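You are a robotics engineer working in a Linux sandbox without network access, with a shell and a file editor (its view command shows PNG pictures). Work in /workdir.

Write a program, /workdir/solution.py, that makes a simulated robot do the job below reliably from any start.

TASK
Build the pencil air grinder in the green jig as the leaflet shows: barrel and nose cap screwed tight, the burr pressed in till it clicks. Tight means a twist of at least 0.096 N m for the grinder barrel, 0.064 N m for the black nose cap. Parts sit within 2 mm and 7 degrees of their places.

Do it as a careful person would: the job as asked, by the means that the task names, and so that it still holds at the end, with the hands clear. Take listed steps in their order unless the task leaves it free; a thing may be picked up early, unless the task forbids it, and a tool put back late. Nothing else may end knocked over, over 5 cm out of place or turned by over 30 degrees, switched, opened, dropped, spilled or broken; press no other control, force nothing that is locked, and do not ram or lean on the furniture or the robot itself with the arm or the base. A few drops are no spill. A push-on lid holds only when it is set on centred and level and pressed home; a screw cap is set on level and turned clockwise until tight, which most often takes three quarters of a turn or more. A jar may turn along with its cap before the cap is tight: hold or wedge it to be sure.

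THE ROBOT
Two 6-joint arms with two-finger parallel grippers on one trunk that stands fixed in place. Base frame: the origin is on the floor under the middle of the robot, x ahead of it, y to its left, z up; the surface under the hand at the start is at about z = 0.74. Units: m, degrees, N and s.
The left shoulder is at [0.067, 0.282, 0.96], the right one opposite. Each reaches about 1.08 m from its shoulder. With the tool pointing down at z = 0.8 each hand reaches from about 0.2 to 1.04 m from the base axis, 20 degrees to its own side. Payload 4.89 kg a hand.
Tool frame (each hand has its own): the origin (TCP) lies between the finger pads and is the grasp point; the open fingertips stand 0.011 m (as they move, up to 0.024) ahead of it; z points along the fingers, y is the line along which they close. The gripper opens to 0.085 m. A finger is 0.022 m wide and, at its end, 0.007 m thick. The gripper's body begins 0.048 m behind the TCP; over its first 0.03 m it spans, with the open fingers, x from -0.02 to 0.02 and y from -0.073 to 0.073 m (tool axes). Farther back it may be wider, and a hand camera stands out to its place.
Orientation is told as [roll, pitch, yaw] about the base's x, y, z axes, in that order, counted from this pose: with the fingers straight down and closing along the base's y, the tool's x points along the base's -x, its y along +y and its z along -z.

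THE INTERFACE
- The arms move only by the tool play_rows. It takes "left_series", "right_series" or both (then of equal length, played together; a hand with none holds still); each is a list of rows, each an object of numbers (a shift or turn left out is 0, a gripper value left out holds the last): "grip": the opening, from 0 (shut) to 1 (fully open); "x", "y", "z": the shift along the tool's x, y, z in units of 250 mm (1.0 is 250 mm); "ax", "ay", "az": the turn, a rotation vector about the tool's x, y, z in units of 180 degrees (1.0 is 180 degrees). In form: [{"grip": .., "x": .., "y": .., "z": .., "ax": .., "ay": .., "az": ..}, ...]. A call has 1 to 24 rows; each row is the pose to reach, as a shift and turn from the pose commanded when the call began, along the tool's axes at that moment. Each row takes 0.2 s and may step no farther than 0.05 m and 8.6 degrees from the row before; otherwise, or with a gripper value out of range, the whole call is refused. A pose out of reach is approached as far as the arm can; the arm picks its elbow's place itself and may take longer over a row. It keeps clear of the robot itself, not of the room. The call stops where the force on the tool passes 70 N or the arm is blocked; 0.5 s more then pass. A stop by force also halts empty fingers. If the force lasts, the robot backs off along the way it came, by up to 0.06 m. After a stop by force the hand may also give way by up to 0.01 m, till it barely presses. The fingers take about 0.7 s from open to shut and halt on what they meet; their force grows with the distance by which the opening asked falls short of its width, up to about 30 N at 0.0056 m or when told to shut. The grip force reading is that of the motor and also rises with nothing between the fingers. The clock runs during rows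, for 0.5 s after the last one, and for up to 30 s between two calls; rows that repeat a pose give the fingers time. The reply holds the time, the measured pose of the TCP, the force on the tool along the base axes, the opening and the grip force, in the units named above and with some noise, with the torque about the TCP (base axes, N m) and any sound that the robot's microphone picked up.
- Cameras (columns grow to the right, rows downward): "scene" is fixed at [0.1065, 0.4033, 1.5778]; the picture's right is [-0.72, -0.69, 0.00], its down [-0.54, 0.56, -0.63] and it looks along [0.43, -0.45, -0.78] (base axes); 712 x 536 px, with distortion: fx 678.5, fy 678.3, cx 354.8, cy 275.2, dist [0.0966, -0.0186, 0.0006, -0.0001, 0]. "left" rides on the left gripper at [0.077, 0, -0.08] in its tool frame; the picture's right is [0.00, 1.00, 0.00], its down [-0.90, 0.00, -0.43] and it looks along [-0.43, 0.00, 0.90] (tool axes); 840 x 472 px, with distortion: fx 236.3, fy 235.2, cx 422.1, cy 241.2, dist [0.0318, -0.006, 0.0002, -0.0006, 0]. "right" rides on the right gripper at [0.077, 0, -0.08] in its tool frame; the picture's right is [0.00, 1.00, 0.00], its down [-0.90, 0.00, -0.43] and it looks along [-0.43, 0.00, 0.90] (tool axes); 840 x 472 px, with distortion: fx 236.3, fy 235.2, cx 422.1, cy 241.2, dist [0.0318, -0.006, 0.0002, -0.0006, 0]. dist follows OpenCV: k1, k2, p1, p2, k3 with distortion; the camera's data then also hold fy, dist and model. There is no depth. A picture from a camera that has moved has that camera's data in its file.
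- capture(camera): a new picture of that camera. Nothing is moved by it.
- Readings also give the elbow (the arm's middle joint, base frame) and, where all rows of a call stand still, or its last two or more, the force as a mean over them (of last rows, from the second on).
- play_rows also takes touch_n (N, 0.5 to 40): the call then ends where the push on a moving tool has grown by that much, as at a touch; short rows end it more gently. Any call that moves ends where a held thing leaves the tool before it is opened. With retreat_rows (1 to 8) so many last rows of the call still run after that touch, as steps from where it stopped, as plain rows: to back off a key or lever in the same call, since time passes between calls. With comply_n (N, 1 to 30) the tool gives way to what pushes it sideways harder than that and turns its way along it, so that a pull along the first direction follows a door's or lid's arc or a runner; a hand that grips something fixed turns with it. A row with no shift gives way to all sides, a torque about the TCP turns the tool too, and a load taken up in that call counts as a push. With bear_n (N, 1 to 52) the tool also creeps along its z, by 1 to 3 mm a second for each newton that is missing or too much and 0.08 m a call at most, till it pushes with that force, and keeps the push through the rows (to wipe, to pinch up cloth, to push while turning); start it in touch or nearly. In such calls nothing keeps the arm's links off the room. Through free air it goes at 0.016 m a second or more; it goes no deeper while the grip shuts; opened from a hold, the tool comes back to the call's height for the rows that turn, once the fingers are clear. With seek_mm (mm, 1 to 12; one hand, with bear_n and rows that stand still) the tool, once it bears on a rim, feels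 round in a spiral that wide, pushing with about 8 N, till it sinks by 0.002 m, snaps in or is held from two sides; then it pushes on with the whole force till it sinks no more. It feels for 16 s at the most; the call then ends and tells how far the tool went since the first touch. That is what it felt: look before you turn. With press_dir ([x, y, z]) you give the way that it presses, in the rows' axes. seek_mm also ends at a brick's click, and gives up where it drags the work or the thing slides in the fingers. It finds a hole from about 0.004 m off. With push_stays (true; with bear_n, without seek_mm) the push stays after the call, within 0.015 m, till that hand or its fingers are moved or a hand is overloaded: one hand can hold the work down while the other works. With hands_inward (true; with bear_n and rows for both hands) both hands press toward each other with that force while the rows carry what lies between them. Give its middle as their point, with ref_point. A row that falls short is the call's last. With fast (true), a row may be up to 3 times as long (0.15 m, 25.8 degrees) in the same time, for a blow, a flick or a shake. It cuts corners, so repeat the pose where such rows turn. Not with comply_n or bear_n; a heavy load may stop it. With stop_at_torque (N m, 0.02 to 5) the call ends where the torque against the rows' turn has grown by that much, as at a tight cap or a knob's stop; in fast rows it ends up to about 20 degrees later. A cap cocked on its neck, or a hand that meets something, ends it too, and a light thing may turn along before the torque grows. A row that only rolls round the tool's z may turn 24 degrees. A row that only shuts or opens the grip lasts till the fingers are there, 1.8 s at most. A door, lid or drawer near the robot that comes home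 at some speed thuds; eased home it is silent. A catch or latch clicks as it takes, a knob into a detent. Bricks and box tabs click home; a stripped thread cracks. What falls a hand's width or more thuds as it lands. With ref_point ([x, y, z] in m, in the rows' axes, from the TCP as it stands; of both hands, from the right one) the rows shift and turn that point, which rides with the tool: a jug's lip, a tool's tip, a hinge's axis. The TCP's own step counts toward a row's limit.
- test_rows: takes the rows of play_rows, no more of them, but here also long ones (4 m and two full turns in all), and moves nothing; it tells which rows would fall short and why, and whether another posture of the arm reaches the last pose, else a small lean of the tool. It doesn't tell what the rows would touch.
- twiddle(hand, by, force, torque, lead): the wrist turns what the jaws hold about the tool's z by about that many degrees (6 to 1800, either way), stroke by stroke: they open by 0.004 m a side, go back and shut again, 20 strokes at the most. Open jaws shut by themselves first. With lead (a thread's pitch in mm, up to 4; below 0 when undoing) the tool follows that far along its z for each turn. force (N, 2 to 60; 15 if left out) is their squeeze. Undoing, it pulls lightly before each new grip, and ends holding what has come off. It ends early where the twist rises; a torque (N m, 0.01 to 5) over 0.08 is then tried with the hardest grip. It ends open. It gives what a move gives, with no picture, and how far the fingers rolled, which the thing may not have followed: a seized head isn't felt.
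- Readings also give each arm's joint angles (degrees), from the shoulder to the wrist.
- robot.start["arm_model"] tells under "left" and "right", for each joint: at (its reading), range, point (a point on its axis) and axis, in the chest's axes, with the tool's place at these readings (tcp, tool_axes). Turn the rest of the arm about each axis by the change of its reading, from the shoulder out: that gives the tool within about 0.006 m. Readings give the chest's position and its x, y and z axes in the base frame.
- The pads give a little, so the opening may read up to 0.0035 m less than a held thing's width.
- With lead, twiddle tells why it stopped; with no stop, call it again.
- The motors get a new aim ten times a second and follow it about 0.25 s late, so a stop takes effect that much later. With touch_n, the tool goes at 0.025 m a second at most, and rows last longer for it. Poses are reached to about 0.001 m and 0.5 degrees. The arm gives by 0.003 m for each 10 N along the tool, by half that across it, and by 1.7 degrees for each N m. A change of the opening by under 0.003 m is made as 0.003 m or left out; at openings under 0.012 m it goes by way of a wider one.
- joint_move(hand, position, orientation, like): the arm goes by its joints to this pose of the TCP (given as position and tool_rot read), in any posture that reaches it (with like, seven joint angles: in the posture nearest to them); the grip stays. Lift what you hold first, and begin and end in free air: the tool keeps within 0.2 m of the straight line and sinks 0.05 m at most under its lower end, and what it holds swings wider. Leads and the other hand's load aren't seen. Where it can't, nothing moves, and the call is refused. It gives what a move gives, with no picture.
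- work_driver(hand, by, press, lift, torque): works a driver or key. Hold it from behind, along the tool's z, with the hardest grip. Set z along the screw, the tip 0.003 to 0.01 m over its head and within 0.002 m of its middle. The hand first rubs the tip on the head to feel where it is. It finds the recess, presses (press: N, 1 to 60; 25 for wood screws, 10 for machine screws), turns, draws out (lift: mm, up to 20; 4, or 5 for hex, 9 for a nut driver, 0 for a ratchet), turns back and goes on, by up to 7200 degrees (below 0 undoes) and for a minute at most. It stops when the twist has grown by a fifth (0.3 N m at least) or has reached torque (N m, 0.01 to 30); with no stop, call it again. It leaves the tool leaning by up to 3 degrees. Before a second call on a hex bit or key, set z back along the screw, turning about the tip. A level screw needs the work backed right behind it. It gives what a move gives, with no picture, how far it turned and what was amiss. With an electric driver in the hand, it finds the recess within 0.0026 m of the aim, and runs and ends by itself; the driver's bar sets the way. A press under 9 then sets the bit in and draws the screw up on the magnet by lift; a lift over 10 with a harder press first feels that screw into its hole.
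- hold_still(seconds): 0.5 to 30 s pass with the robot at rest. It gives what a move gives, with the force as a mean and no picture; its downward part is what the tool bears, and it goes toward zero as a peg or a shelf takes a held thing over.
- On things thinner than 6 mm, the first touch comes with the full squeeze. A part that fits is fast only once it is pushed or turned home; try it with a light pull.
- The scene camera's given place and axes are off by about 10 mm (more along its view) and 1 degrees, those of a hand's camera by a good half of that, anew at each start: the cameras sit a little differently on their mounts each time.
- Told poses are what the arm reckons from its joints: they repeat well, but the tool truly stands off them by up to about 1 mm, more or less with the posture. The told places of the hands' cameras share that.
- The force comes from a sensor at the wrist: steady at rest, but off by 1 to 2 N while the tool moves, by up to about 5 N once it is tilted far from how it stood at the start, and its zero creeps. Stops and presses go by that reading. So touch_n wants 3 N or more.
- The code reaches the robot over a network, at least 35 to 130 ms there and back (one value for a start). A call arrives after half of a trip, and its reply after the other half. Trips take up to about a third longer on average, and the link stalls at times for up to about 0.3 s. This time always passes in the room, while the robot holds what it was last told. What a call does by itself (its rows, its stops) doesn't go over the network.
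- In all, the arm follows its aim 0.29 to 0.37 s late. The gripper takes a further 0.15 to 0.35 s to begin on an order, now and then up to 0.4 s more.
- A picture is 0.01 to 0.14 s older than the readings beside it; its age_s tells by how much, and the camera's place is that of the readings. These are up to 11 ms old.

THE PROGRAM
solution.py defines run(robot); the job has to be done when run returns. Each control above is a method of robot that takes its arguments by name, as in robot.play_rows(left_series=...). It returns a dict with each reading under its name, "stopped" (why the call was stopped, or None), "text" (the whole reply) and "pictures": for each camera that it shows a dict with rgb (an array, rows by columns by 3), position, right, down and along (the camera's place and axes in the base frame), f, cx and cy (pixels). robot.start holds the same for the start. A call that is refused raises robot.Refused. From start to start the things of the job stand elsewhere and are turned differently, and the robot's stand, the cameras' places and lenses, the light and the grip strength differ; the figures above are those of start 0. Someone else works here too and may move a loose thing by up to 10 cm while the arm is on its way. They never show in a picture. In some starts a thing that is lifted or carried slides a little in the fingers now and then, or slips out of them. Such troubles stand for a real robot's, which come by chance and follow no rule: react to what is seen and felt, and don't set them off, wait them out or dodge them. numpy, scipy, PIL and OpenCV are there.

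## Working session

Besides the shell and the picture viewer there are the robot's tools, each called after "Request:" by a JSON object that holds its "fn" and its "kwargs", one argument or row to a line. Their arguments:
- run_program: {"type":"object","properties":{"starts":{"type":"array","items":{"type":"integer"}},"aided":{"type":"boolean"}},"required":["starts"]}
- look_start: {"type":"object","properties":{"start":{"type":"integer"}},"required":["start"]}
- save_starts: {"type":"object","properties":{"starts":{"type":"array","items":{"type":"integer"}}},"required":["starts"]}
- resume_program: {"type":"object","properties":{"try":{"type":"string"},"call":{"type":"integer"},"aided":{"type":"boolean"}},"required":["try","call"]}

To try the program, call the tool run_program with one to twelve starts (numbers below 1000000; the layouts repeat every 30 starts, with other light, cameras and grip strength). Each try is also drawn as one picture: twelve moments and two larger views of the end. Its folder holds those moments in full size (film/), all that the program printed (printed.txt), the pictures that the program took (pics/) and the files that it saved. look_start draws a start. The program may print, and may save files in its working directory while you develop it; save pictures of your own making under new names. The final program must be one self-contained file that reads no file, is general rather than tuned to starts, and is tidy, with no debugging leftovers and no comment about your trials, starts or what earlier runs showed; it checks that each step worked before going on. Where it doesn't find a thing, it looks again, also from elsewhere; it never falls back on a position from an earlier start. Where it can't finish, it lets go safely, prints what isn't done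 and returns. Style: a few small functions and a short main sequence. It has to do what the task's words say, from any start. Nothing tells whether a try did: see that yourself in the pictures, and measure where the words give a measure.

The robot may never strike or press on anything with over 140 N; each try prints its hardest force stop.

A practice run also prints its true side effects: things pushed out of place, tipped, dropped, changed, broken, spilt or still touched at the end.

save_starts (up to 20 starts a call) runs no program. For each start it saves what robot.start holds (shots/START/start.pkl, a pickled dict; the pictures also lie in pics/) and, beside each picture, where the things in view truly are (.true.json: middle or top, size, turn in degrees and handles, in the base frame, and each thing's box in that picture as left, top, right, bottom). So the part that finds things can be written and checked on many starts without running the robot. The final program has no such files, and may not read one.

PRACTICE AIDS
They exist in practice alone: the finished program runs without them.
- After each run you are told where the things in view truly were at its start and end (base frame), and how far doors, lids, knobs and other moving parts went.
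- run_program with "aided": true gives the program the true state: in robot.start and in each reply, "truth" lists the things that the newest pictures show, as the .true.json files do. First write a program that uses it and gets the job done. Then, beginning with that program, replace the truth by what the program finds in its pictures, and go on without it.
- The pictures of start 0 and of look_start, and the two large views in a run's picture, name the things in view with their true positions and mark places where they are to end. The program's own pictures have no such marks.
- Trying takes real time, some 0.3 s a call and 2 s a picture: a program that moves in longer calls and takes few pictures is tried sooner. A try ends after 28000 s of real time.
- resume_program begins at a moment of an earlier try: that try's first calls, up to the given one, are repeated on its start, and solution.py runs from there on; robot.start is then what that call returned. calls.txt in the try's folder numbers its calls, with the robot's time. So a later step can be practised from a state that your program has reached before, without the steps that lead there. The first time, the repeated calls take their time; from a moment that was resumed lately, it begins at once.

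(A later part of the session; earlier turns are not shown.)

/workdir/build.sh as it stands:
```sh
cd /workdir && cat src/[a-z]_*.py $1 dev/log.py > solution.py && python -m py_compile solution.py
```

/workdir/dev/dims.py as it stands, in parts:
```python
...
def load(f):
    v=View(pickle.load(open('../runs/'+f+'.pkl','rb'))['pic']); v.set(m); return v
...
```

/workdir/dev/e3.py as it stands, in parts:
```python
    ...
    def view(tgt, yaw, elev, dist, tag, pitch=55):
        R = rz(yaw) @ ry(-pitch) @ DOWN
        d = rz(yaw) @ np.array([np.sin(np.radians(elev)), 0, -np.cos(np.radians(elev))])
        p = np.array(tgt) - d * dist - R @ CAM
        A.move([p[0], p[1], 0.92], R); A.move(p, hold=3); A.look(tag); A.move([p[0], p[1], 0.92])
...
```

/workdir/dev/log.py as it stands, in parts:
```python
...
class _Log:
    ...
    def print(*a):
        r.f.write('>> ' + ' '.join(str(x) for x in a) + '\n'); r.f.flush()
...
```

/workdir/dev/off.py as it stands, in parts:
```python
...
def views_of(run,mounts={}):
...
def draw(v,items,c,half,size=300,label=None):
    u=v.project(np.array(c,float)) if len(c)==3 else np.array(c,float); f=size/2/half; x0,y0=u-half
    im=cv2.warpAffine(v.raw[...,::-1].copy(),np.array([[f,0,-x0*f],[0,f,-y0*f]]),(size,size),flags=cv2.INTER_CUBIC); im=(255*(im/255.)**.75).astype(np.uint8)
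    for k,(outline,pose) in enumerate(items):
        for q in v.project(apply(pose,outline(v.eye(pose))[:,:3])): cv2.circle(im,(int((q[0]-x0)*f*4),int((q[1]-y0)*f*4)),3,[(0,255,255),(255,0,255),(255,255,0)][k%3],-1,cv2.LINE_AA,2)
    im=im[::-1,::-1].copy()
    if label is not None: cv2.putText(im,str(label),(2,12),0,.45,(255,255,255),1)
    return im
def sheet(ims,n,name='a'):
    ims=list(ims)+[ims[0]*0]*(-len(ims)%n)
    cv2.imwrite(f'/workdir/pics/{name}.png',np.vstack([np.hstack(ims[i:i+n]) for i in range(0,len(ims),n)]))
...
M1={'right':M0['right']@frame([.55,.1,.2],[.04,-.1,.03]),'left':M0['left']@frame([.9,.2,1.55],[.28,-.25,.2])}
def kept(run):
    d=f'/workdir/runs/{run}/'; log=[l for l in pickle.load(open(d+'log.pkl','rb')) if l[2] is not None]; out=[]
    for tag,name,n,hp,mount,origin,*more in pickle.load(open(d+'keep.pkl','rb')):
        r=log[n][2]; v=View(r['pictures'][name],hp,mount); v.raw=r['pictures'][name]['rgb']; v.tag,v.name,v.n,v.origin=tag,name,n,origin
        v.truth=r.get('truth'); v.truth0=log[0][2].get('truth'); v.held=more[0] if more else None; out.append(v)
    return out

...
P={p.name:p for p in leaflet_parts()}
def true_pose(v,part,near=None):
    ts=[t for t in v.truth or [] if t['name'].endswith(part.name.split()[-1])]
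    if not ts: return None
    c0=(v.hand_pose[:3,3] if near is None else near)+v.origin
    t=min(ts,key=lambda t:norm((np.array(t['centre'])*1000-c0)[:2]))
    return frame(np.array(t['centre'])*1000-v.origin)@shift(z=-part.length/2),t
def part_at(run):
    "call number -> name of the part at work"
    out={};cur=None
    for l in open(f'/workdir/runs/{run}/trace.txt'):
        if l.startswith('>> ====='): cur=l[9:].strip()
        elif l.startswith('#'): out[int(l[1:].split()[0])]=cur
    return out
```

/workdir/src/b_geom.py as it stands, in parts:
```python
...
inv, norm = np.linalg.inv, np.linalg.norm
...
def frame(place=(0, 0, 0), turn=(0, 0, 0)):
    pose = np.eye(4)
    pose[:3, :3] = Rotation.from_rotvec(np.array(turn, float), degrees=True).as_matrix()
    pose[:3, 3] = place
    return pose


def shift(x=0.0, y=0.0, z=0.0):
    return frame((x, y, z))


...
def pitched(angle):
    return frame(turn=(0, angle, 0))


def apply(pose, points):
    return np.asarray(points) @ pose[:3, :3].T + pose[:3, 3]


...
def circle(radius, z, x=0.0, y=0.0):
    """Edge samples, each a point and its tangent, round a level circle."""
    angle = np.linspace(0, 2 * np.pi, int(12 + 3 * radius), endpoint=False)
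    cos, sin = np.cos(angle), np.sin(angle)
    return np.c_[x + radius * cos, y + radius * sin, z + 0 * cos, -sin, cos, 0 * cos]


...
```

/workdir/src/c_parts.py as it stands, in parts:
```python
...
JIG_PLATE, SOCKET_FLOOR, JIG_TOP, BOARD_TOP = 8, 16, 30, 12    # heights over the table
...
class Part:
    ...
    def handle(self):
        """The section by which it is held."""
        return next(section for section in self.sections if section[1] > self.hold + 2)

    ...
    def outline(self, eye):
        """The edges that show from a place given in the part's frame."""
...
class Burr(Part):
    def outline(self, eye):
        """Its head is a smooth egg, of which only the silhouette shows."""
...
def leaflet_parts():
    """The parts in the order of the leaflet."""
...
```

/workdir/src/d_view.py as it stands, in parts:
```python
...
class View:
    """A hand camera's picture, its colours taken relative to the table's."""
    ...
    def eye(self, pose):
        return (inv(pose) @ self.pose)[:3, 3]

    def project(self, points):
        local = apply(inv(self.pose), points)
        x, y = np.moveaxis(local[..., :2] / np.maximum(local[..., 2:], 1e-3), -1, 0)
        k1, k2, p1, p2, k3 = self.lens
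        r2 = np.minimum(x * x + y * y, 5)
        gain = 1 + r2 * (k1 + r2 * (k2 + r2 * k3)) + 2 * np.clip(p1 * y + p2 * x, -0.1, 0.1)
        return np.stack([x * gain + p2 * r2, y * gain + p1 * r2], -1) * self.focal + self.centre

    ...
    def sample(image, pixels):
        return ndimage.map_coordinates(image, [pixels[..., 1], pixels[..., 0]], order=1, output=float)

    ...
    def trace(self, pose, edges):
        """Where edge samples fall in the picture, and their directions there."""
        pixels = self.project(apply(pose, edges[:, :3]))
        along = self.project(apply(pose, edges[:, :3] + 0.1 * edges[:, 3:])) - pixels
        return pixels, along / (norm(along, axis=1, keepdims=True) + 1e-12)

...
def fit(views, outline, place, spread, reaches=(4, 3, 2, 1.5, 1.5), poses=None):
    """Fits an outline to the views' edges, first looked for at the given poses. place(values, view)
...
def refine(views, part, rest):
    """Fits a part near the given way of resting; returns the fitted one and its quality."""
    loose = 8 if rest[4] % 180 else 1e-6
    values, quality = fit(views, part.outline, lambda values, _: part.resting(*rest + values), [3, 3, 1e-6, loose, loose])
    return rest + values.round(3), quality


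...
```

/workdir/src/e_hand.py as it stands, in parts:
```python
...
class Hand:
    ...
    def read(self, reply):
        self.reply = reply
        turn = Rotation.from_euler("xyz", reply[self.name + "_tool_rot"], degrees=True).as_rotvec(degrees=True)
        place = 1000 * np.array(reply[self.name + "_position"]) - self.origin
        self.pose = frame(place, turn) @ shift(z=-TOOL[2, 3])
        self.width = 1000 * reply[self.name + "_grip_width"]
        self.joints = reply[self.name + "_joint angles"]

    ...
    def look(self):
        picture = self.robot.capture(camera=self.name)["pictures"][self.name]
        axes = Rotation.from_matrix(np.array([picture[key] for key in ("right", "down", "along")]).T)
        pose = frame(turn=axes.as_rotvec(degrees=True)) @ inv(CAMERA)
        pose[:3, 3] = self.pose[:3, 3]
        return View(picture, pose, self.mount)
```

```bash
cd /workdir && cat > dev/pairs.py <<'E'
exec(open('/workdir/dev/off.py').read())
def pairs(runs):
    for run in runs:
        at=part_at(run); prev=None
        for v in kept(run):
            if v.held is None: prev=None; continue
            if prev is not None:
                p=P[at[v.n]]; out=[]
                for w in (prev,v):
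                    pose,t=true_pose(w,p); c=np.array(t['centre'])*1000-w.origin
                    out.append(np.r_[apply(inv(w.hand_pose),c)[[0,2]],t['tilt']])
                yield run,p,prev,v,out[1]-out[0]
            else: prev=v
if __name__=='__main__':
    runs=sorted(os.path.basename(d) for d in glob.glob('/workdir/runs/01[013]_*'))
    out=[]
    for run,p,a,b,t in pairs(runs):
        for v in (a,b):
            for k in ('truth','truth0','hues'): v.__dict__.pop(k,None)
        out.append((run,p.name,*[(dict(rgb=v.raw,f=v.focal[0],fy=v.focal[1],cx=v.centre[0]+.5,cy=v.centre[1]+.5,dist=v.lens),v.hand_pose,v.mount,v.held,v.n) for v in (a,b)],t))
    pickle.dump(out,open('/workdir/dev/pairs.pkl','wb')); print(len(out))
E
python dev/pairs.py; cat > dev/t7.py <<'E'
exec(open('/workdir/dev/off.py').read())
V=views_of('007_start0',M1)
for n,v in V.items():
    if v.gf>15 and v.width>3: print(n,v.name,v.width,[(t['name'][-8:],t['tilt'],(np.array(t['centre'])*1000-[620,0,740]-v.hand_pose[:3,3]).round(1).tolist()) for t in v.truth if norm(np.array(t['centre'])*1000-[620,0,740]-v.hand_pose[:3,3])<14 and 'silencer' in t['name']])
E
python dev/t7.py | grep silencer
```

```text
195
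251 right 14.9 [('silencer', 0, [0.5, 0.2, 2.0])]
257 right 14.9 [('silencer', 21, [0.5, -0.2, 4.2])]
```

```bash
cd /workdir && cat > dev/t8.py <<'E'
exec(open('/workdir/dev/off.py').read())
import time
def slid(part, held, x, z, pitch):
    pivot = (held @ shift(z=np.clip(inv(held)[2, 3] + 8, part.handle[0], part.length - 2)))[:3, 3]
    return frame(pivot) @ shift(x, 0, z) @ pitched(pitch) @ frame(-pivot) @ held
def track(part, held, before, after):
    edges = part.outline(before.eye(before.hand_pose @ held))
    edges = edges[abs(before.trace(before.hand_pose @ held, edges)[1][:, 0]) > 0.6]
    offsets = np.arange(-1.5, 1.6, 1)[:, None] * (0, 1)
    def texture(view, poses):
        pixels = view.project(np.array([apply(view.hand_pose @ pose, edges[:, :3]) for pose in poses]))
        slopes = [np.tanh(np.gradient(c, axis=0) / (view.channels[0] + 0.2) / 0.08) for c in view.channels]
        values = np.hstack([view.sample(slope, pixels[:, :, None] + offsets).reshape(len(poses), -1) for slope in slopes])
        return values / norm(values, axis=1, keepdims=True)
    slides = np.array(list(product([0], np.arange(-16, 6.1, 0.4), range(-36, 37, 3))))
    like = texture(after, [slid(part, held, *s) for s in slides]) @ texture(before, [held])[0]
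    z0 = np.argmin(norm(slides, axis=1)); pz = np.where(slides[:, 2] == 0, like, -1).argmax(); b = like.argmax()
    return like[z0], like[pz], slides[pz, 1], like[b], *slides[b, 1:]
R=[]
for run,name,a,b,t in pickle.load(open('/workdir/dev/pairs.pkl','rb')):
    A,B=View(*a[:3]),View(*b[:3]); t0=time.time()
    r=np.array(track(P[name],a[3],A,B)); R.append((name,r))
    if r[0]<.55 or abs(r[2])>.9 or abs(r[5])>3 or abs(t[1])>1.6 or abs(t[2])>2: print(run,name,b[4],r,t)
print(time.time()-t0)
for n in P: print(n,np.percentile([r[0] for k,r in R if k==n],[0,10,50]))
V=views_of('007_start0',M1); print(track(P['silencer'],shift(.5,0,2-7),V[251],V[257]))
E
python dev/t8.py
```

```text
011_start1 red end plate 230 [ 0.71  0.71  0.    0.73  0.4  -6.  ] [-0.8 -0.2 -1. ]
011_start1 barrel 339 [ 0.65  0.68  0.4   0.81  2.8  -6.  ] [0.1 0.3 0. ]
011_start2 bearing 244 [  0.5    0.51   0.4    0.62   4.4  -33.  ] [0.5 0.2 0. ]
011_start2 silencer 265 [  0.58   0.6    0.4    0.71   5.6  -36.  ] [0.46 0.3  0.  ]
011_start2 barrel 286 [ 0.66  0.67  0.4   0.83  2.8  -6.  ] [ 0.49 -0.1   0.  ]
011_start2 nose cap 310 [  0.28   0.29  -0.4    0.44   2.   -18.  ] [0.5 0.4 0. ]
011_start3 red end plate 324 [ 0.61  0.62 -0.8   0.64 -0.8   6.  ] [0.1 0.2 0. ]
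011_start3 nose cap 461 [ 0.54  0.54  0.    0.56 -0.4   3.  ] [-0.4  0.   1. ]
011_start3 burr 485 [ 0.56  0.56  0.    0.68  2.8  27.  ] [-0.2 -0.2  0. ]
011_start4 throttle sleeve 146 [ 0.51  0.51  0.    0.52  1.2  -9.  ] [-0.2  0.4  0. ]
011_start5 second seal 170 [0.63 0.63 0.   0.63 0.   0.  ] [  1.02 -62.1    0.  ]
011_start5 red end plate 191 [ 0.56  0.56  0.    0.57  0.4  -9.  ] [ 0.1 -0.   0. ]
011_start5 silencer 279 [  0.64   0.64   0.     0.74   5.2  -36.  ] [0.04 0.5  1.  ]
011_start5 nose cap 324 [  0.4    0.4    0.4    0.52   2.4  -15.  ] [0.3 0.7 0. ]
011_start5 burr 348 [ 0.4   0.42 -0.8   0.69  2.4  33.  ] [-0.35  1.    0.  ]
013_start0 second seal 140 [0.71 0.71 0.   0.71 0.   0.  ] [ -0.16 -62.3    0.  ]
013_start0 red end plate 160 [  0.67   0.68  -0.4    0.68   0.8  -12.  ] [0.1 0.2 0. ]
013_start0 bearing 221 [  0.49   0.53   0.8    0.73   4.   -36.  ] [-0.  -0.1  0. ]
013_start0 silencer 241 [  0.28   0.37   1.6    0.63   6.   -36.  ] [0.28 0.2  0.  ]
013_start0 nose cap 287 [  0.29   0.29   0.     0.49   3.2  -24.  ] [-0.88  0.6   0.  ]
013_start0 burr 310 [ 0.46  0.46  0.    0.72  2.4  30.  ] [ 0.6 -0.3  0. ]
013_start1 second seal 139 [ 0.69  0.69 -0.4   0.69 -0.4   0.  ] [ -0.7 -62.    0. ]
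013_start1 burr 310 [  0.66   0.66   0.     0.68  -4.   -30.  ] [0.  0.8 0. ]
013_start12 throttle sleeve 116 [-0.17  0.68 -8.    0.68 -7.2  -3.  ] [ 0.29 -8.3   1.  ]
013_start13 red end plate 171 [ 0.64  0.64  0.4   0.67  0.8  -6.  ] [ 0.2 -0.1  0. ]
013_start13 barrel 279 [ 0.62  0.63  0.4   0.84  2.8  -6.  ] [ 0.7 -0.4  0. ]
013_start13 nose cap 303 [  0.34   0.36   0.8    0.5    2.   -15.  ] [0.3 0.5 0. ]
013_start13 burr 326 [ 0.42  0.44  0.8   0.65  2.   15.  ] [ 0.74 -0.1   0.  ]
013_start16 second seal 140 [ 0.73  0.77 -0.4   0.77 -0.4   0.  ] [  0.18 -61.7    0.  ]
013_start16 red end plate 160 [ 0.6   0.61 -0.4   0.63 -0.8   6.  ] [-0.65  0.4   0.  ]
013_start16 silencer 245 [0.39 0.39 0.   0.4  0.   3.  ] [0.47 0.21 0.  ]
013_start16 nose cap 295 [ 0.38  0.39 -0.4   0.44 -0.8   6.  ] [ 0.16 -0.1   1.  ]
013_start16 burr 318 [ 0.37  0.37  0.8   0.62  2.   12.  ] [0.25 0.3  0.  ]
013_start18 throttle sleeve 119 [ 0.43  0.52  1.2   0.65  1.6  -6.  ] [-0.11  0.2   0.  ]
013_start18 second seal 141 [0.65 0.65 0.   0.65 0.   0.  ] [  1.04 -61.5    0.  ]
013_start18 red end plate 161 [ 0.53  0.55  0.8   0.57  1.2  -6.  ] [-0.5  0.6 -1. ]
013_start18 bearing 225 [  0.54   0.59   0.4    0.72   4.   -33.  ] [ 0.  -0.2  0. ]
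013_start18 silencer 245 [  0.66   0.66   0.     0.72   5.2  -36.  ] [0.4 0.  0. ]
013_start18 nose cap 289 [  0.32   0.32   0.4    0.44   2.   -30.  ] [0.1 0.2 0. ]
013_start18 burr 312 [ 0.44  0.44  0.    0.68  2.8  24.  ] [0.54 0.5  0.  ]
013_start19 red end plate 160 [ 0.69  0.69  0.    0.7  -0.8   6.  ] [0.44 0.3  0.  ]
013_start19 bearing 223 [  0.53   0.54   0.4    0.71   4.   -30.  ] [0.7 0.1 0. ]
013_start19 silencer 243 [  0.66   0.66   0.     0.69   5.2  -36.  ] [-0.3 -0.1  0. ]
013_start19 nose cap 287 [  0.39   0.39   0.     0.46   2.   -15.  ] [-0.42  0.11  0.  ]
013_start19 burr 310 [ 0.4   0.41  0.4   0.6   1.6  15.  ] [ 0.1 -0.  -1. ]
013_start20 second seal 144 [0.66 0.66 0.   0.66 0.   0.  ] [ -0.  -61.9   0. ]
013_start20 bearing 228 [  0.56   0.6    0.4    0.64   3.6  -36.  ] [0.2 0.5 0. ]
013_start20 nose cap 292 [ 0.38  0.39 -0.4   0.42 -0.4   3.  ] [ 0.6 -0.5  0. ]
013_start20 burr 315 [  0.4    0.44  -1.6    0.65  -1.2  -12.  ] [ 0.6 -0.4  0. ]
013_start4 throttle sleeve 129 [ 0.52  0.52  0.    0.53  0.8  -6.  ] [0.1 0.2 0. ]
013_start4 second seal 149 [0.67 0.67 0.   0.67 0.   0.  ] [ -0.04 -62.     0.  ]
013_start4 red end plate 169 [  0.42   0.44  -2.     0.49  -0.4  -21.  ] [ 0.27 -0.19  0.  ]
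013_start4 brass liner 209 [ 0.29  0.81 -2.8   0.81 -2.8   0.  ] [ 0.5 -2.7  1. ]
013_start4 bearing 353 [ 0.6   0.61  0.4   0.63  0.8  -6.  ] [ 0.11 -0.12  1.  ]
013_start4 nose cap 458 [ 0.47  0.47  0.4   0.51 -0.4   6.  ] [0.38 0.   1.  ]
013_start4 burr 481 [ 0.62  0.62 -0.4   0.65  0.8  12.  ] [-0.7  0.1  0. ]
013_start8 second seal 158 [ 0.69  0.69 -0.4   0.7   0.   -3.  ] [ -0.14 -62.5    0.  ]
013_start8 rotor 198 [ 0.26  0.87 -5.6   0.87 -5.6   0.  ] [ 0.7 -5.8  0. ]
013_start8 nose cap 332 [  0.47   0.47  -0.4    0.55   1.6  -15.  ] [ 0.3 -0.   1. ]
013_start9 second seal 145 [0.74 0.74 0.   0.75 0.   3.  ] [  0.28 -61.5    0.  ]
013_start9 red end plate 165 [  0.6    0.6   -0.4    0.63   0.4  -12.  ] [-0.61  0.8  -2.  ]
013_start9 nose cap 293 [  0.46   0.47  -0.4    0.57   2.4  -21.  ] [0.7 0.3 0. ]
0.08422374725341797
inlet stem [0.66 0.68 0.76]
first seal [0.64 0.67 0.7 ]
throttle sleeve [-0.17  0.48  0.69]
second seal [0.63 0.65 0.71]
red end plate [0.42 0.54 0.61]
rotor [0.26 0.64 0.7 ]
brass liner [0.29 0.7  0.74]
bearing [0.49 0.51 0.64]
silencer [0.28 0.45 0.7 ]
barrel [0.57 0.58 0.63]
nose cap [0.28 0.3  0.39]
burr [0.37 0.4  0.45]
(np.float64(0.11075623309657653), np.float64(0.40624148440134233), np.float64(2.4000000000000163), np.float64(0.5124385046000295), np.float64(3.200000000000017), np.float64(21.0))
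```

```bash
cd /workdir && cat > dev/t7.py <<'E'
exec(open('/workdir/dev/off.py').read())
for run in sorted(os.path.basename(d) for d in glob.glob('/workdir/runs/013_*')):
    at=part_at(run); D={'left':[],'right':[]}; W={'left':[],'right':[]}; top=None; nh=0; L=[]
    parts=leaflet_parts(); names=[p.name for p in parts]
    for v in kept(run):
        if not at[v.n]: continue
        p=P[at[v.n]]; k=v.tag.split()[0]; built=parts[:names.index(p.name)]
        if built:
            tp=max(built,key=lambda q:q.seat+q.length); end=np.vstack([circle(r,tp.length-.6) for r in (tp.sections[-1][2],tp.bores[1])])
        if k=='look_down<work_axis' and built:
            ax,q=fit([v],lambda _:end,lambda x,_:shift(*x,SOCKET_FLOOR+tp.seat),[2,2],(3,2,1.5,1.5))
        if k=='look_down<confirm': top=refine([v],p,np.r_[v.pose[:2,3],p.post[1][2] if p.post else 0,0,0])[0]; nh=0
        if k=='take<try_fitting':
            r,q=refine([v],p,top); D[v.name].append((v.hand_pose[:2,:2].T@(r-top)[:2]))
        if v.held is not None:
            nh+=1
            if nh==2 and built:
                a2,q=fit([v],lambda _:end,lambda x,_:shift(*x,SOCKET_FLOOR+tp.seat),[2,2],(3,2,1.5,1.5))
                L.append(f"{p.name[:4]}{(v.hand_pose[:2,:2].T@(a2-ax)).round(1).tolist()}{q:.1f}".replace(' ',''))
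    print(run,*[(k,np.median(d,0),np.std(d,0)) for k,d in D.items() if d]); print('   ',*L)
E
python dev/t7.py | sed 's/array//g'
```

```text
013_start0 ('left', ([ 0.19, -0.35]), ([0.23, 0.22])) ('right', ([0.02, 0.12]), ([0.29, 0.09]))
    firs[0.5,0.3]0.8 thro[-0.3,-0.1]0.8 seco[-0.3,0.3]0.7 red[0.1,-0.1]0.8 roto[-0.3,0.3]0.8 bras[-0.0,0.2]0.2 bear[-0.1,0.2]0.4 sile[-0.0,-0.7]0.5 barr[-1.4,0.2]0.2 nose[-0.4,0.4]0.6 burr[0.2,-0.1]0.9
013_start1 ('left', ([0.47, 0.02]), ([0.22, 0.27])) ('right', ([ 0.19, -0.11]), ([0.17, 0.2 ]))
    firs[0.1,-0.2]0.8 thro[-0.2,-0.0]0.7 seco[-0.2,0.3]0.7 red[-0.1,0.2]0.7 roto[0.3,0.6]0.8 bras[1.0,0.1]0.1 bear[-0.5,-0.3]0.7 sile[-0.3,0.0]0.7 barr[-0.6,0.9]0.1 nose[-0.1,-0.2]0.7 burr[-0.4,-0.1]0.9
013_start11
   
013_start12 ('left', ([ 0.47, -0.28]), ([0.17, 0.45])) ('right', ([0.46, 0.54]), ([0., 0.]))
    firs[-0.2,-0.1]0.8 thro[-0.2,0.1]0.5
013_start13 ('left', ([ 0.11, -0.08]), ([1.08, 0.52])) ('right', ([-0.17,  0.07]), ([0.35, 0.21]))
    firs[0.6,0.2]0.9 thro[0.0,-0.3]0.7 seco[-0.1,-0.7]0.9 red[0.4,-0.2]0.9 roto[-0.0,-0.3]0.7 bras[0.3,0.3]0.3 bear[1.6,-0.0]0.4 sile[-1.0,-0.5]0.5 barr[-1.5,1.1]0.2 nose[0.1,0.4]0.6 burr[0.1,0.1]0.7
013_start16 ('left', ([-0.06, -0.14]), ([1.21, 0.3 ])) ('right', ([ 0.13, -0.08]), ([0.14, 0.22]))
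    firs[-0.1,-0.1]0.8 thro[0.3,-0.4]0.7 seco[0.0,0.2]0.7 red[0.1,-0.2]0.7 roto[0.3,-0.2]0.8 bras[0.2,0.1]0.5 bear[0.8,0.2]0.5 sile[0.7,0.3]0.4 barr[-1.2,0.6]0.2 nose[0.8,-0.4]0.5 burr[0.2,-0.4]0.8
013_start18 ('left', ([0.32, 0.05]), ([0.27, 0.21])) ('right', ([ 0.29, -0.05]), ([0.25, 0.19]))
    firs[-0.3,-0.4]0.8 thro[0.2,-0.3]0.7 seco[0.4,-0.2]0.8 red[-0.1,0.3]0.7 roto[-0.4,0.1]0.6 bras[0.6,0.7]0.4 bear[0.7,0.0]0.6 sile[0.9,0.3]0.5 barr[-1.5,0.8]0.3 nose[-0.2,0.2]0.7 burr[0.7,0.2]1.0
013_start19 ('left', ([0.35, 0.14]), ([0.55, 0.07])) ('right', ([ 0.02, -0.03]), ([0.17, 0.15]))
    firs[0.3,-0.1]0.8 thro[-0.1,0.2]0.8 seco[-0.4,0.0]0.8 red[-0.5,-0.4]0.8 roto[0.1,-0.0]0.8 bras[0.3,0.9]0.6 bear[0.1,-0.7]0.6 sile[0.3,-0.4]0.5 barr[-1.1,1.1]0.2 nose[-0.2,0.5]0.5 burr[-0.0,0.5]0.8
013_start20 ('left', ([ 0.36, -0.  ]), ([0.34, 0.1 ])) ('right', ([0.21, 0.04]), ([0.26, 0.23]))
    firs[-0.2,-0.2]0.9 thro[0.1,-0.2]0.9 seco[-0.1,-0.1]0.8 red[-0.2,0.0]0.8 roto[-0.4,0.1]0.8 bras[-0.2,0.1]0.5 bear[-0.1,0.3]0.7 sile[0.1,0.2]0.6 barr[-1.7,0.7]0.3 nose[-0.2,0.8]0.7 burr[0.1,0.3]0.9
013_start4 ('left', ([-0. , -0.1]), ([0.37, 0.28])) ('right', ([-0.03,  0.11]), ([0.23, 0.17]))
    firs[-0.1,-0.3]0.6 thro[-0.8,-0.3]0.6 seco[-0.4,0.1]0.7 red[-0.4,-0.1]0.6 roto[-0.9,-0.3]0.6 bras[0.5,-0.4]0.2 bras[1.0,-0.1]0.2 bear[0.9,-0.2]0.4 sile[1.6,0.4]0.3 barr[-2.4,0.5]0.3 nose[-0.8,-0.2]0.5 burr[-0.3,0.3]0.6
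013_start8 ('left', ([ 0.26, -0.11]), ([0.43, 0.34])) ('right', ([ 0.24, -0.06]), ([0.3 , 0.11]))
    firs[0.7,-0.2]0.8 thro[0.3,-0.3]0.8 seco[0.1,-0.4]0.7 red[0.3,-0.2]0.8 roto[0.1,-0.1]0.6 roto[-0.2,-0.4]0.7 bras[0.5,0.2]0.5 bear[-0.6,0.4]0.5 sile[-0.4,0.2]0.5 barr[-2.0,0.7]0.2 nose[0.4,0.1]0.6 burr[-0.2,-0.1]0.8
013_start9 ('left', ([ 0.21, -0.28]), ([0.22, 0.39])) ('right', ([0.41, 0.11]), ([0.21, 0.17]))
    firs[0.3,-0.7]0.7 thro[0.0,-0.5]0.8 seco[-0.1,-0.3]0.7 red[-0.2,-0.3]0.7 roto[-0.3,-0.2]0.7 bras[-0.3,-0.3]0.4 bear[0.9,-0.5]0.5 sile[1.4,-0.1]0.4 barr[-2.6,0.3]0.2 nose[0.2,0.0]0.4 burr[0.4,-0.0]1.0
```

```bash
cd /workdir && cat > dev/t7.py <<'E'
exec(open('/workdir/dev/off.py').read())
ims=[]
for run in ['013_start4','013_start9']:
    at=part_at(run); parts=leaflet_parts(); names=[p.name for p in parts]; seen=set()
    for v in kept(run):
        if not at[v.n]: continue
        p=P[at[v.n]]; k=v.tag.split()[0]; built=parts[:names.index(p.name)]
        if k=='look_down<work_axis' and built and (p.name not in seen or p.name=='burr'):
            seen.add(p.name)
            tp=max(built,key=lambda q:q.seat+q.length); end=np.vstack([circle(r,tp.length-.6) for r in (tp.sections[-1][2],tp.bores[1])])
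            ax,q=fit([v],lambda _:end,lambda x,_:shift(*x,SOCKET_FLOOR+tp.seat),[2,2],(3,2,1.5,1.5))
            ims.append(draw(v,[(lambda _:end[::2],shift(*ax,SOCKET_FLOOR+tp.seat))],(0,0,SOCKET_FLOOR+tp.seat+tp.length),42,220,f'{p.name[:6]} {q:.2f}'))
sheet(ims,6)
E
python dev/t7.py
```

```text
(no output)
```

View /workdir/pics/a.png

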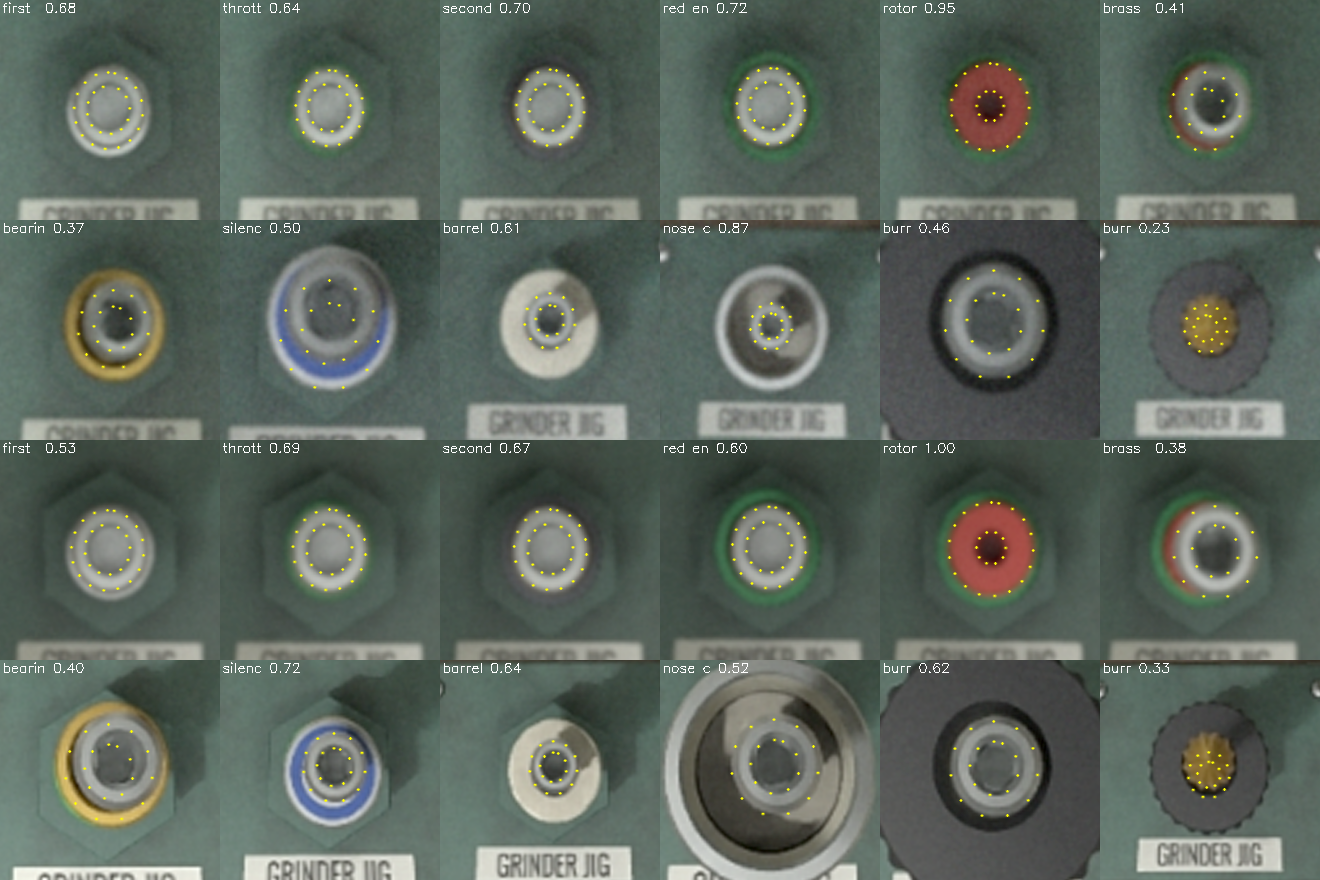

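```bash
cd /workdir && grep twiddle runs/013_start1/trace.txt | cut -c1-420; cat > dev/e7.py <<'E'

def run(robot):
    hand = Hand(robot, 'right')
    def yaws():
        hand.look()
        return [(t['name'][-6:], t['yaw'], t['centre'][2]) for t in LOG.truth if t['name'][-4:] in ('stem', 'rrel', ' cap')]
    print('RES', yaws())
    for tq in 0.1, 0.1, 0.13, 0.16, 0.2, 0.25, 0.3, 0.4, 0.6:
        hand.read(robot.twiddle(hand='right', by=60, force=20, torque=tq, lead=0.3))
        print('RES', tq, yaws())
E
sh build.sh dev/e7.py
```

```text
#270 twiddle hand=right by=1500 force=20 torque=0.15 lead=1.2 t551.0 r [598.0, 25.5, 887.6] [0.2, -1.0, -119.7] F[0.2, 0.5, -0.3] T[-0.07, 0.02, 0.03] w31.2 g0.1 fingers rolled: 1020.0 | strokes: 7
>> twiddle 58.61
#271 twiddle hand=right by=1500 force=20 torque=0.15 lead=1.2 t598.3 r [598.5, 26.4, 887.0] [-0.5, 0.5, 38.5] F[1.0, -1.0, -1.1] T[0.18, 0.13, 0.04] w30.8 g0.1 fingers rolled: 417.0 | strokes: 5 | stopped: the twist at the wrist rose to the torque asked for
>> twiddle 58.01
#293 twiddle hand=right by=1500 force=20 torque=0.1 lead=1.2 t697.8 r [597.8, 25.3, 912.8] [-0.2, 0.0, -119.7] F[0.4, -0.2, -0.6] T[0.06, 0.07, 0.06] w31.2 g0.1 fingers rolled: 1020.0 | strokes: 7
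>> twiddle 125.5
#294 twiddle hand=right by=1500 force=20 torque=0.1 lead=1.2 t721.2 r [597.7, 25.3, 912.5] [0.0, 0.0, 58.6] F[0.8, -0.7, -0.5] T[0.1, 0.12, 0.05] w30.8 g0.0 fingers rolled: 38.0 | strokes: 2 | stopped: the twist at the wrist rose to the torque asked for
>> twiddle 125.2
```

```bash
cd /workdir && sed -i 's/by=60, force=20, torque=tq, lead=0.3/by=500, force=20, torque=tq, lead=0.9/' dev/e7.py && sh build.sh dev/e7.py
```

```text
(no output)
```

Request:
{"fn": "resume_program", "kwargs": {
  "try": "013_start1",
  "call": 270,
  "aided": true
}}

```text
start 1: the program ran to its end; ended at 833 s after 19 calls; force stops 0; side effects: none; picture: runs/014_start1/film.png
truly, at the start (base frame, m): inlet stem middle [0.703, 0.099, 0.772], turned 20.0 degrees; green seal middle [0.461, 0.178, 0.763], turned -85.0 degrees; ribbed throttle sleeve middle [0.526, 0.129, 0.771], turned -85.0 degrees; green seal middle [0.471, 0.069, 0.763], turned -85.0 degrees; red end plate middle [0.699, 0.293, 0.747], turned -155.0 degrees; vaned rotor middle [0.531, 0.074, 0.793], turned -85.0 degrees; brass liner middle [0.521, 0.184, 0.775], turned -85.0 degrees; blue-sealed bearing middle [0.627, -0.163, 0.765], turned -74.0 degrees; white silencer middle [0.684, -0.147, 0.768], turned -74.0 degrees; grinder barrel middle [0.714, -0.252, 0.797], turned -74.0 degrees; black nose cap middle [0.657, -0.269, 0.769], turned -74.0 degrees; golden burr middle [0.642, -0.216, 0.772], turned -74.0 degrees; left parts board middle [0.496, 0.126, 0.752], turned -85.0 degrees; right parts board middle [0.671, -0.208, 0.752], turned -74.0 degrees; leaflet middle [0.896, 0.038, 0.873], turned -80.0 degrees
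truly, at the end (base frame, m): inlet stem middle [0.598, 0.025, 0.788], turned 25.0 degrees; green seal middle [0.598, 0.025, 0.787], turned -74.0 degrees; ribbed throttle sleeve middle [0.598, 0.025, 0.799], turned -64.0 degrees; green seal middle [0.598, 0.025, 0.811], turned -93.0 degrees; red end plate middle [0.598, 0.025, 0.822], turned -164.0 degrees; vaned rotor middle [0.598, 0.025, 0.861], turned -93.0 degrees; brass liner middle [0.598, 0.025, 0.843], turned -92.0 degrees; blue-sealed bearing middle [0.598, 0.025, 0.861], turned -128.0 degrees; white silencer middle [0.598, 0.025, 0.872], turned -75.0 degrees; grinder barrel middle [0.598, 0.025, 0.85], turned -83.0 degrees; black nose cap middle [0.657, -0.269, 0.769], turned -74.0 degrees; golden burr middle [0.642, -0.216, 0.772], turned -74.0 degrees; left parts board middle [0.496, 0.126, 0.752], turned -85.0 degrees; right parts board middle [0.671, -0.208, 0.752], turned -74.0 degrees; leaflet middle [0.896, 0.038, 0.873], turned -80.0 degrees
real 544 cpu 1
```

```bash
cd /workdir && grep -v capture runs/014_start1/trace.txt | sed 's/hand=right by=500 force=20//' | cut -c1-330
```

```text
>> RES [('t stem', 25.0, 0.788), ('barrel', -13.0, 0.851), ('se cap', -74.0, 0.769)]
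#2 twiddle  torque=0.1 lead=0.9 t598.1 r [598.6, 26.5, 887.0] [-0.3, 0.5, 49.4] F[0.4, -0.9, -0.5] T[0.14, 0.06, 0.04] w31.2 g0.1 fingers rolled: 406.0 | strokes: 5 | stopped: the twist at the wrist rose to the torque asked for
>> RES 0.1 [('t stem', 27.0, 0.788), ('barrel', -81.0, 0.85), ('se cap', -74.0, 0.769)]
#4 twiddle  torque=0.1 lead=0.9 t610.9 r [598.8, 26.4, 887.0] [-0.2, 0.5, 39.8] F[0.4, -0.2, -1.1] T[0.03, 0.06, 0.05] w30.8 g0.1 fingers rolled: 5.0 | strokes: 2 | stopped: the twist at the wrist rose to the torque asked for
>> RES 0.1 [('t stem', 28.0, 0.788), ('barrel', -80.0, 0.85), ('se cap', -74.0, 0.769)]
#6 twiddle  torque=0.13 lead=0.9 t624.0 r [598.9, 26.4, 887.1] [-0.3, 0.4, 18.5] F[0.8, -0.6, -1.4] T[0.09, 0.1, 0.03] w31.6 g0.0 fingers rolled: 7.0 | strokes: 2 | stopped: the twist at the wrist rose to the torque asked for
>> RES 0.13 [('t stem', 28.0, 0.788), ('barrel', -79.0, 0.85), ('se cap', -74.0, 0.769)]
#8 twiddle  torque=0.16 lead=0.9 t638.0 r [598.7, 26.2, 887.1] [-0.6, 0.3, -9.8] F[0.4, -0.2, -0.4] T[0.04, 0.05, 0.03] w31.2 g0.1 fingers rolled: 19.0 | strokes: 2 | stopped: the twist at the wrist rose to the torque asked for
>> RES 0.16 [('t stem', 26.0, 0.788), ('barrel', -82.0, 0.85), ('se cap', -74.0, 0.769)]
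#10 twiddle  torque=0.2 lead=0.9 t652.6 r [598.5, 26.0, 887.1] [-0.6, -0.1, -41.3] F[0.9, -0.2, -1.1] T[0.02, 0.13, 0.02] w30.4 g0.1 fingers rolled: 28.0 | strokes: 2 | stopped: the twist at the wrist rose to the torque asked for
>> RES 0.2 [('t stem', 27.0, 0.788), ('barrel', -80.0, 0.85), ('se cap', -74.0, 0.769)]
#12 twiddle  torque=0.25 lead=0.9 t698.0 r [598.3, 25.2, 887.0] [-0.7, 0.1, -0.4] F[0.5, 0.1, -1.0] T[0.01, 0.07, 0.04] w31.6 g0.1 fingers rolled: 500.0 | strokes: 4
>> RES 0.25 [('t stem', 25.0, 0.788), ('barrel', -83.0, 0.85), ('se cap', -74.0, 0.769)]
#14 twiddle  torque=0.3 lead=0.9 t749.9 r [598.6, 25.5, 887.1] [-0.3, 0.8, 40.5] F[0.9, -1.0, -1.1] T[0.18, 0.13, 0.04] w31.6 g0.0 fingers rolled: 480.0 | strokes: 6 | stopped: it turns too hard, or the strokes slip, at about 0.24 N m
>> RES 0.3 [('t stem', 25.0, 0.788), ('barrel', -83.0, 0.85), ('se cap', -74.0, 0.769)]
#16 twiddle  torque=0.4 lead=0.9 t793.3 r [598.3, 25.0, 887.2] [-0.4, -0.4, -50.4] F[0.5, -0.8, -1.2] T[0.14, 0.07, 0.04] w31.6 g0.0 fingers rolled: 408.0 | strokes: 5 | stopped: it turns too hard, or the strokes slip, at about 0.24 N m
>> RES 0.4 [('t stem', 25.0, 0.788), ('barrel', -83.0, 0.85), ('se cap', -74.0, 0.769)]
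#18 twiddle  torque=0.6 lead=0.9 t833.0 r [597.9, 25.6, 886.6] [-0.6, 0.1, -9.8] F[0.2, -0.5, -0.8] T[0.08, 0.05, 0.02] w31.2 g0.1 fingers rolled: 500.0 | strokes: 4
>> RES 0.6 [('t stem', 25.0, 0.788), ('barrel', -83.0, 0.85), ('se cap', -74.0, 0.769)]
```

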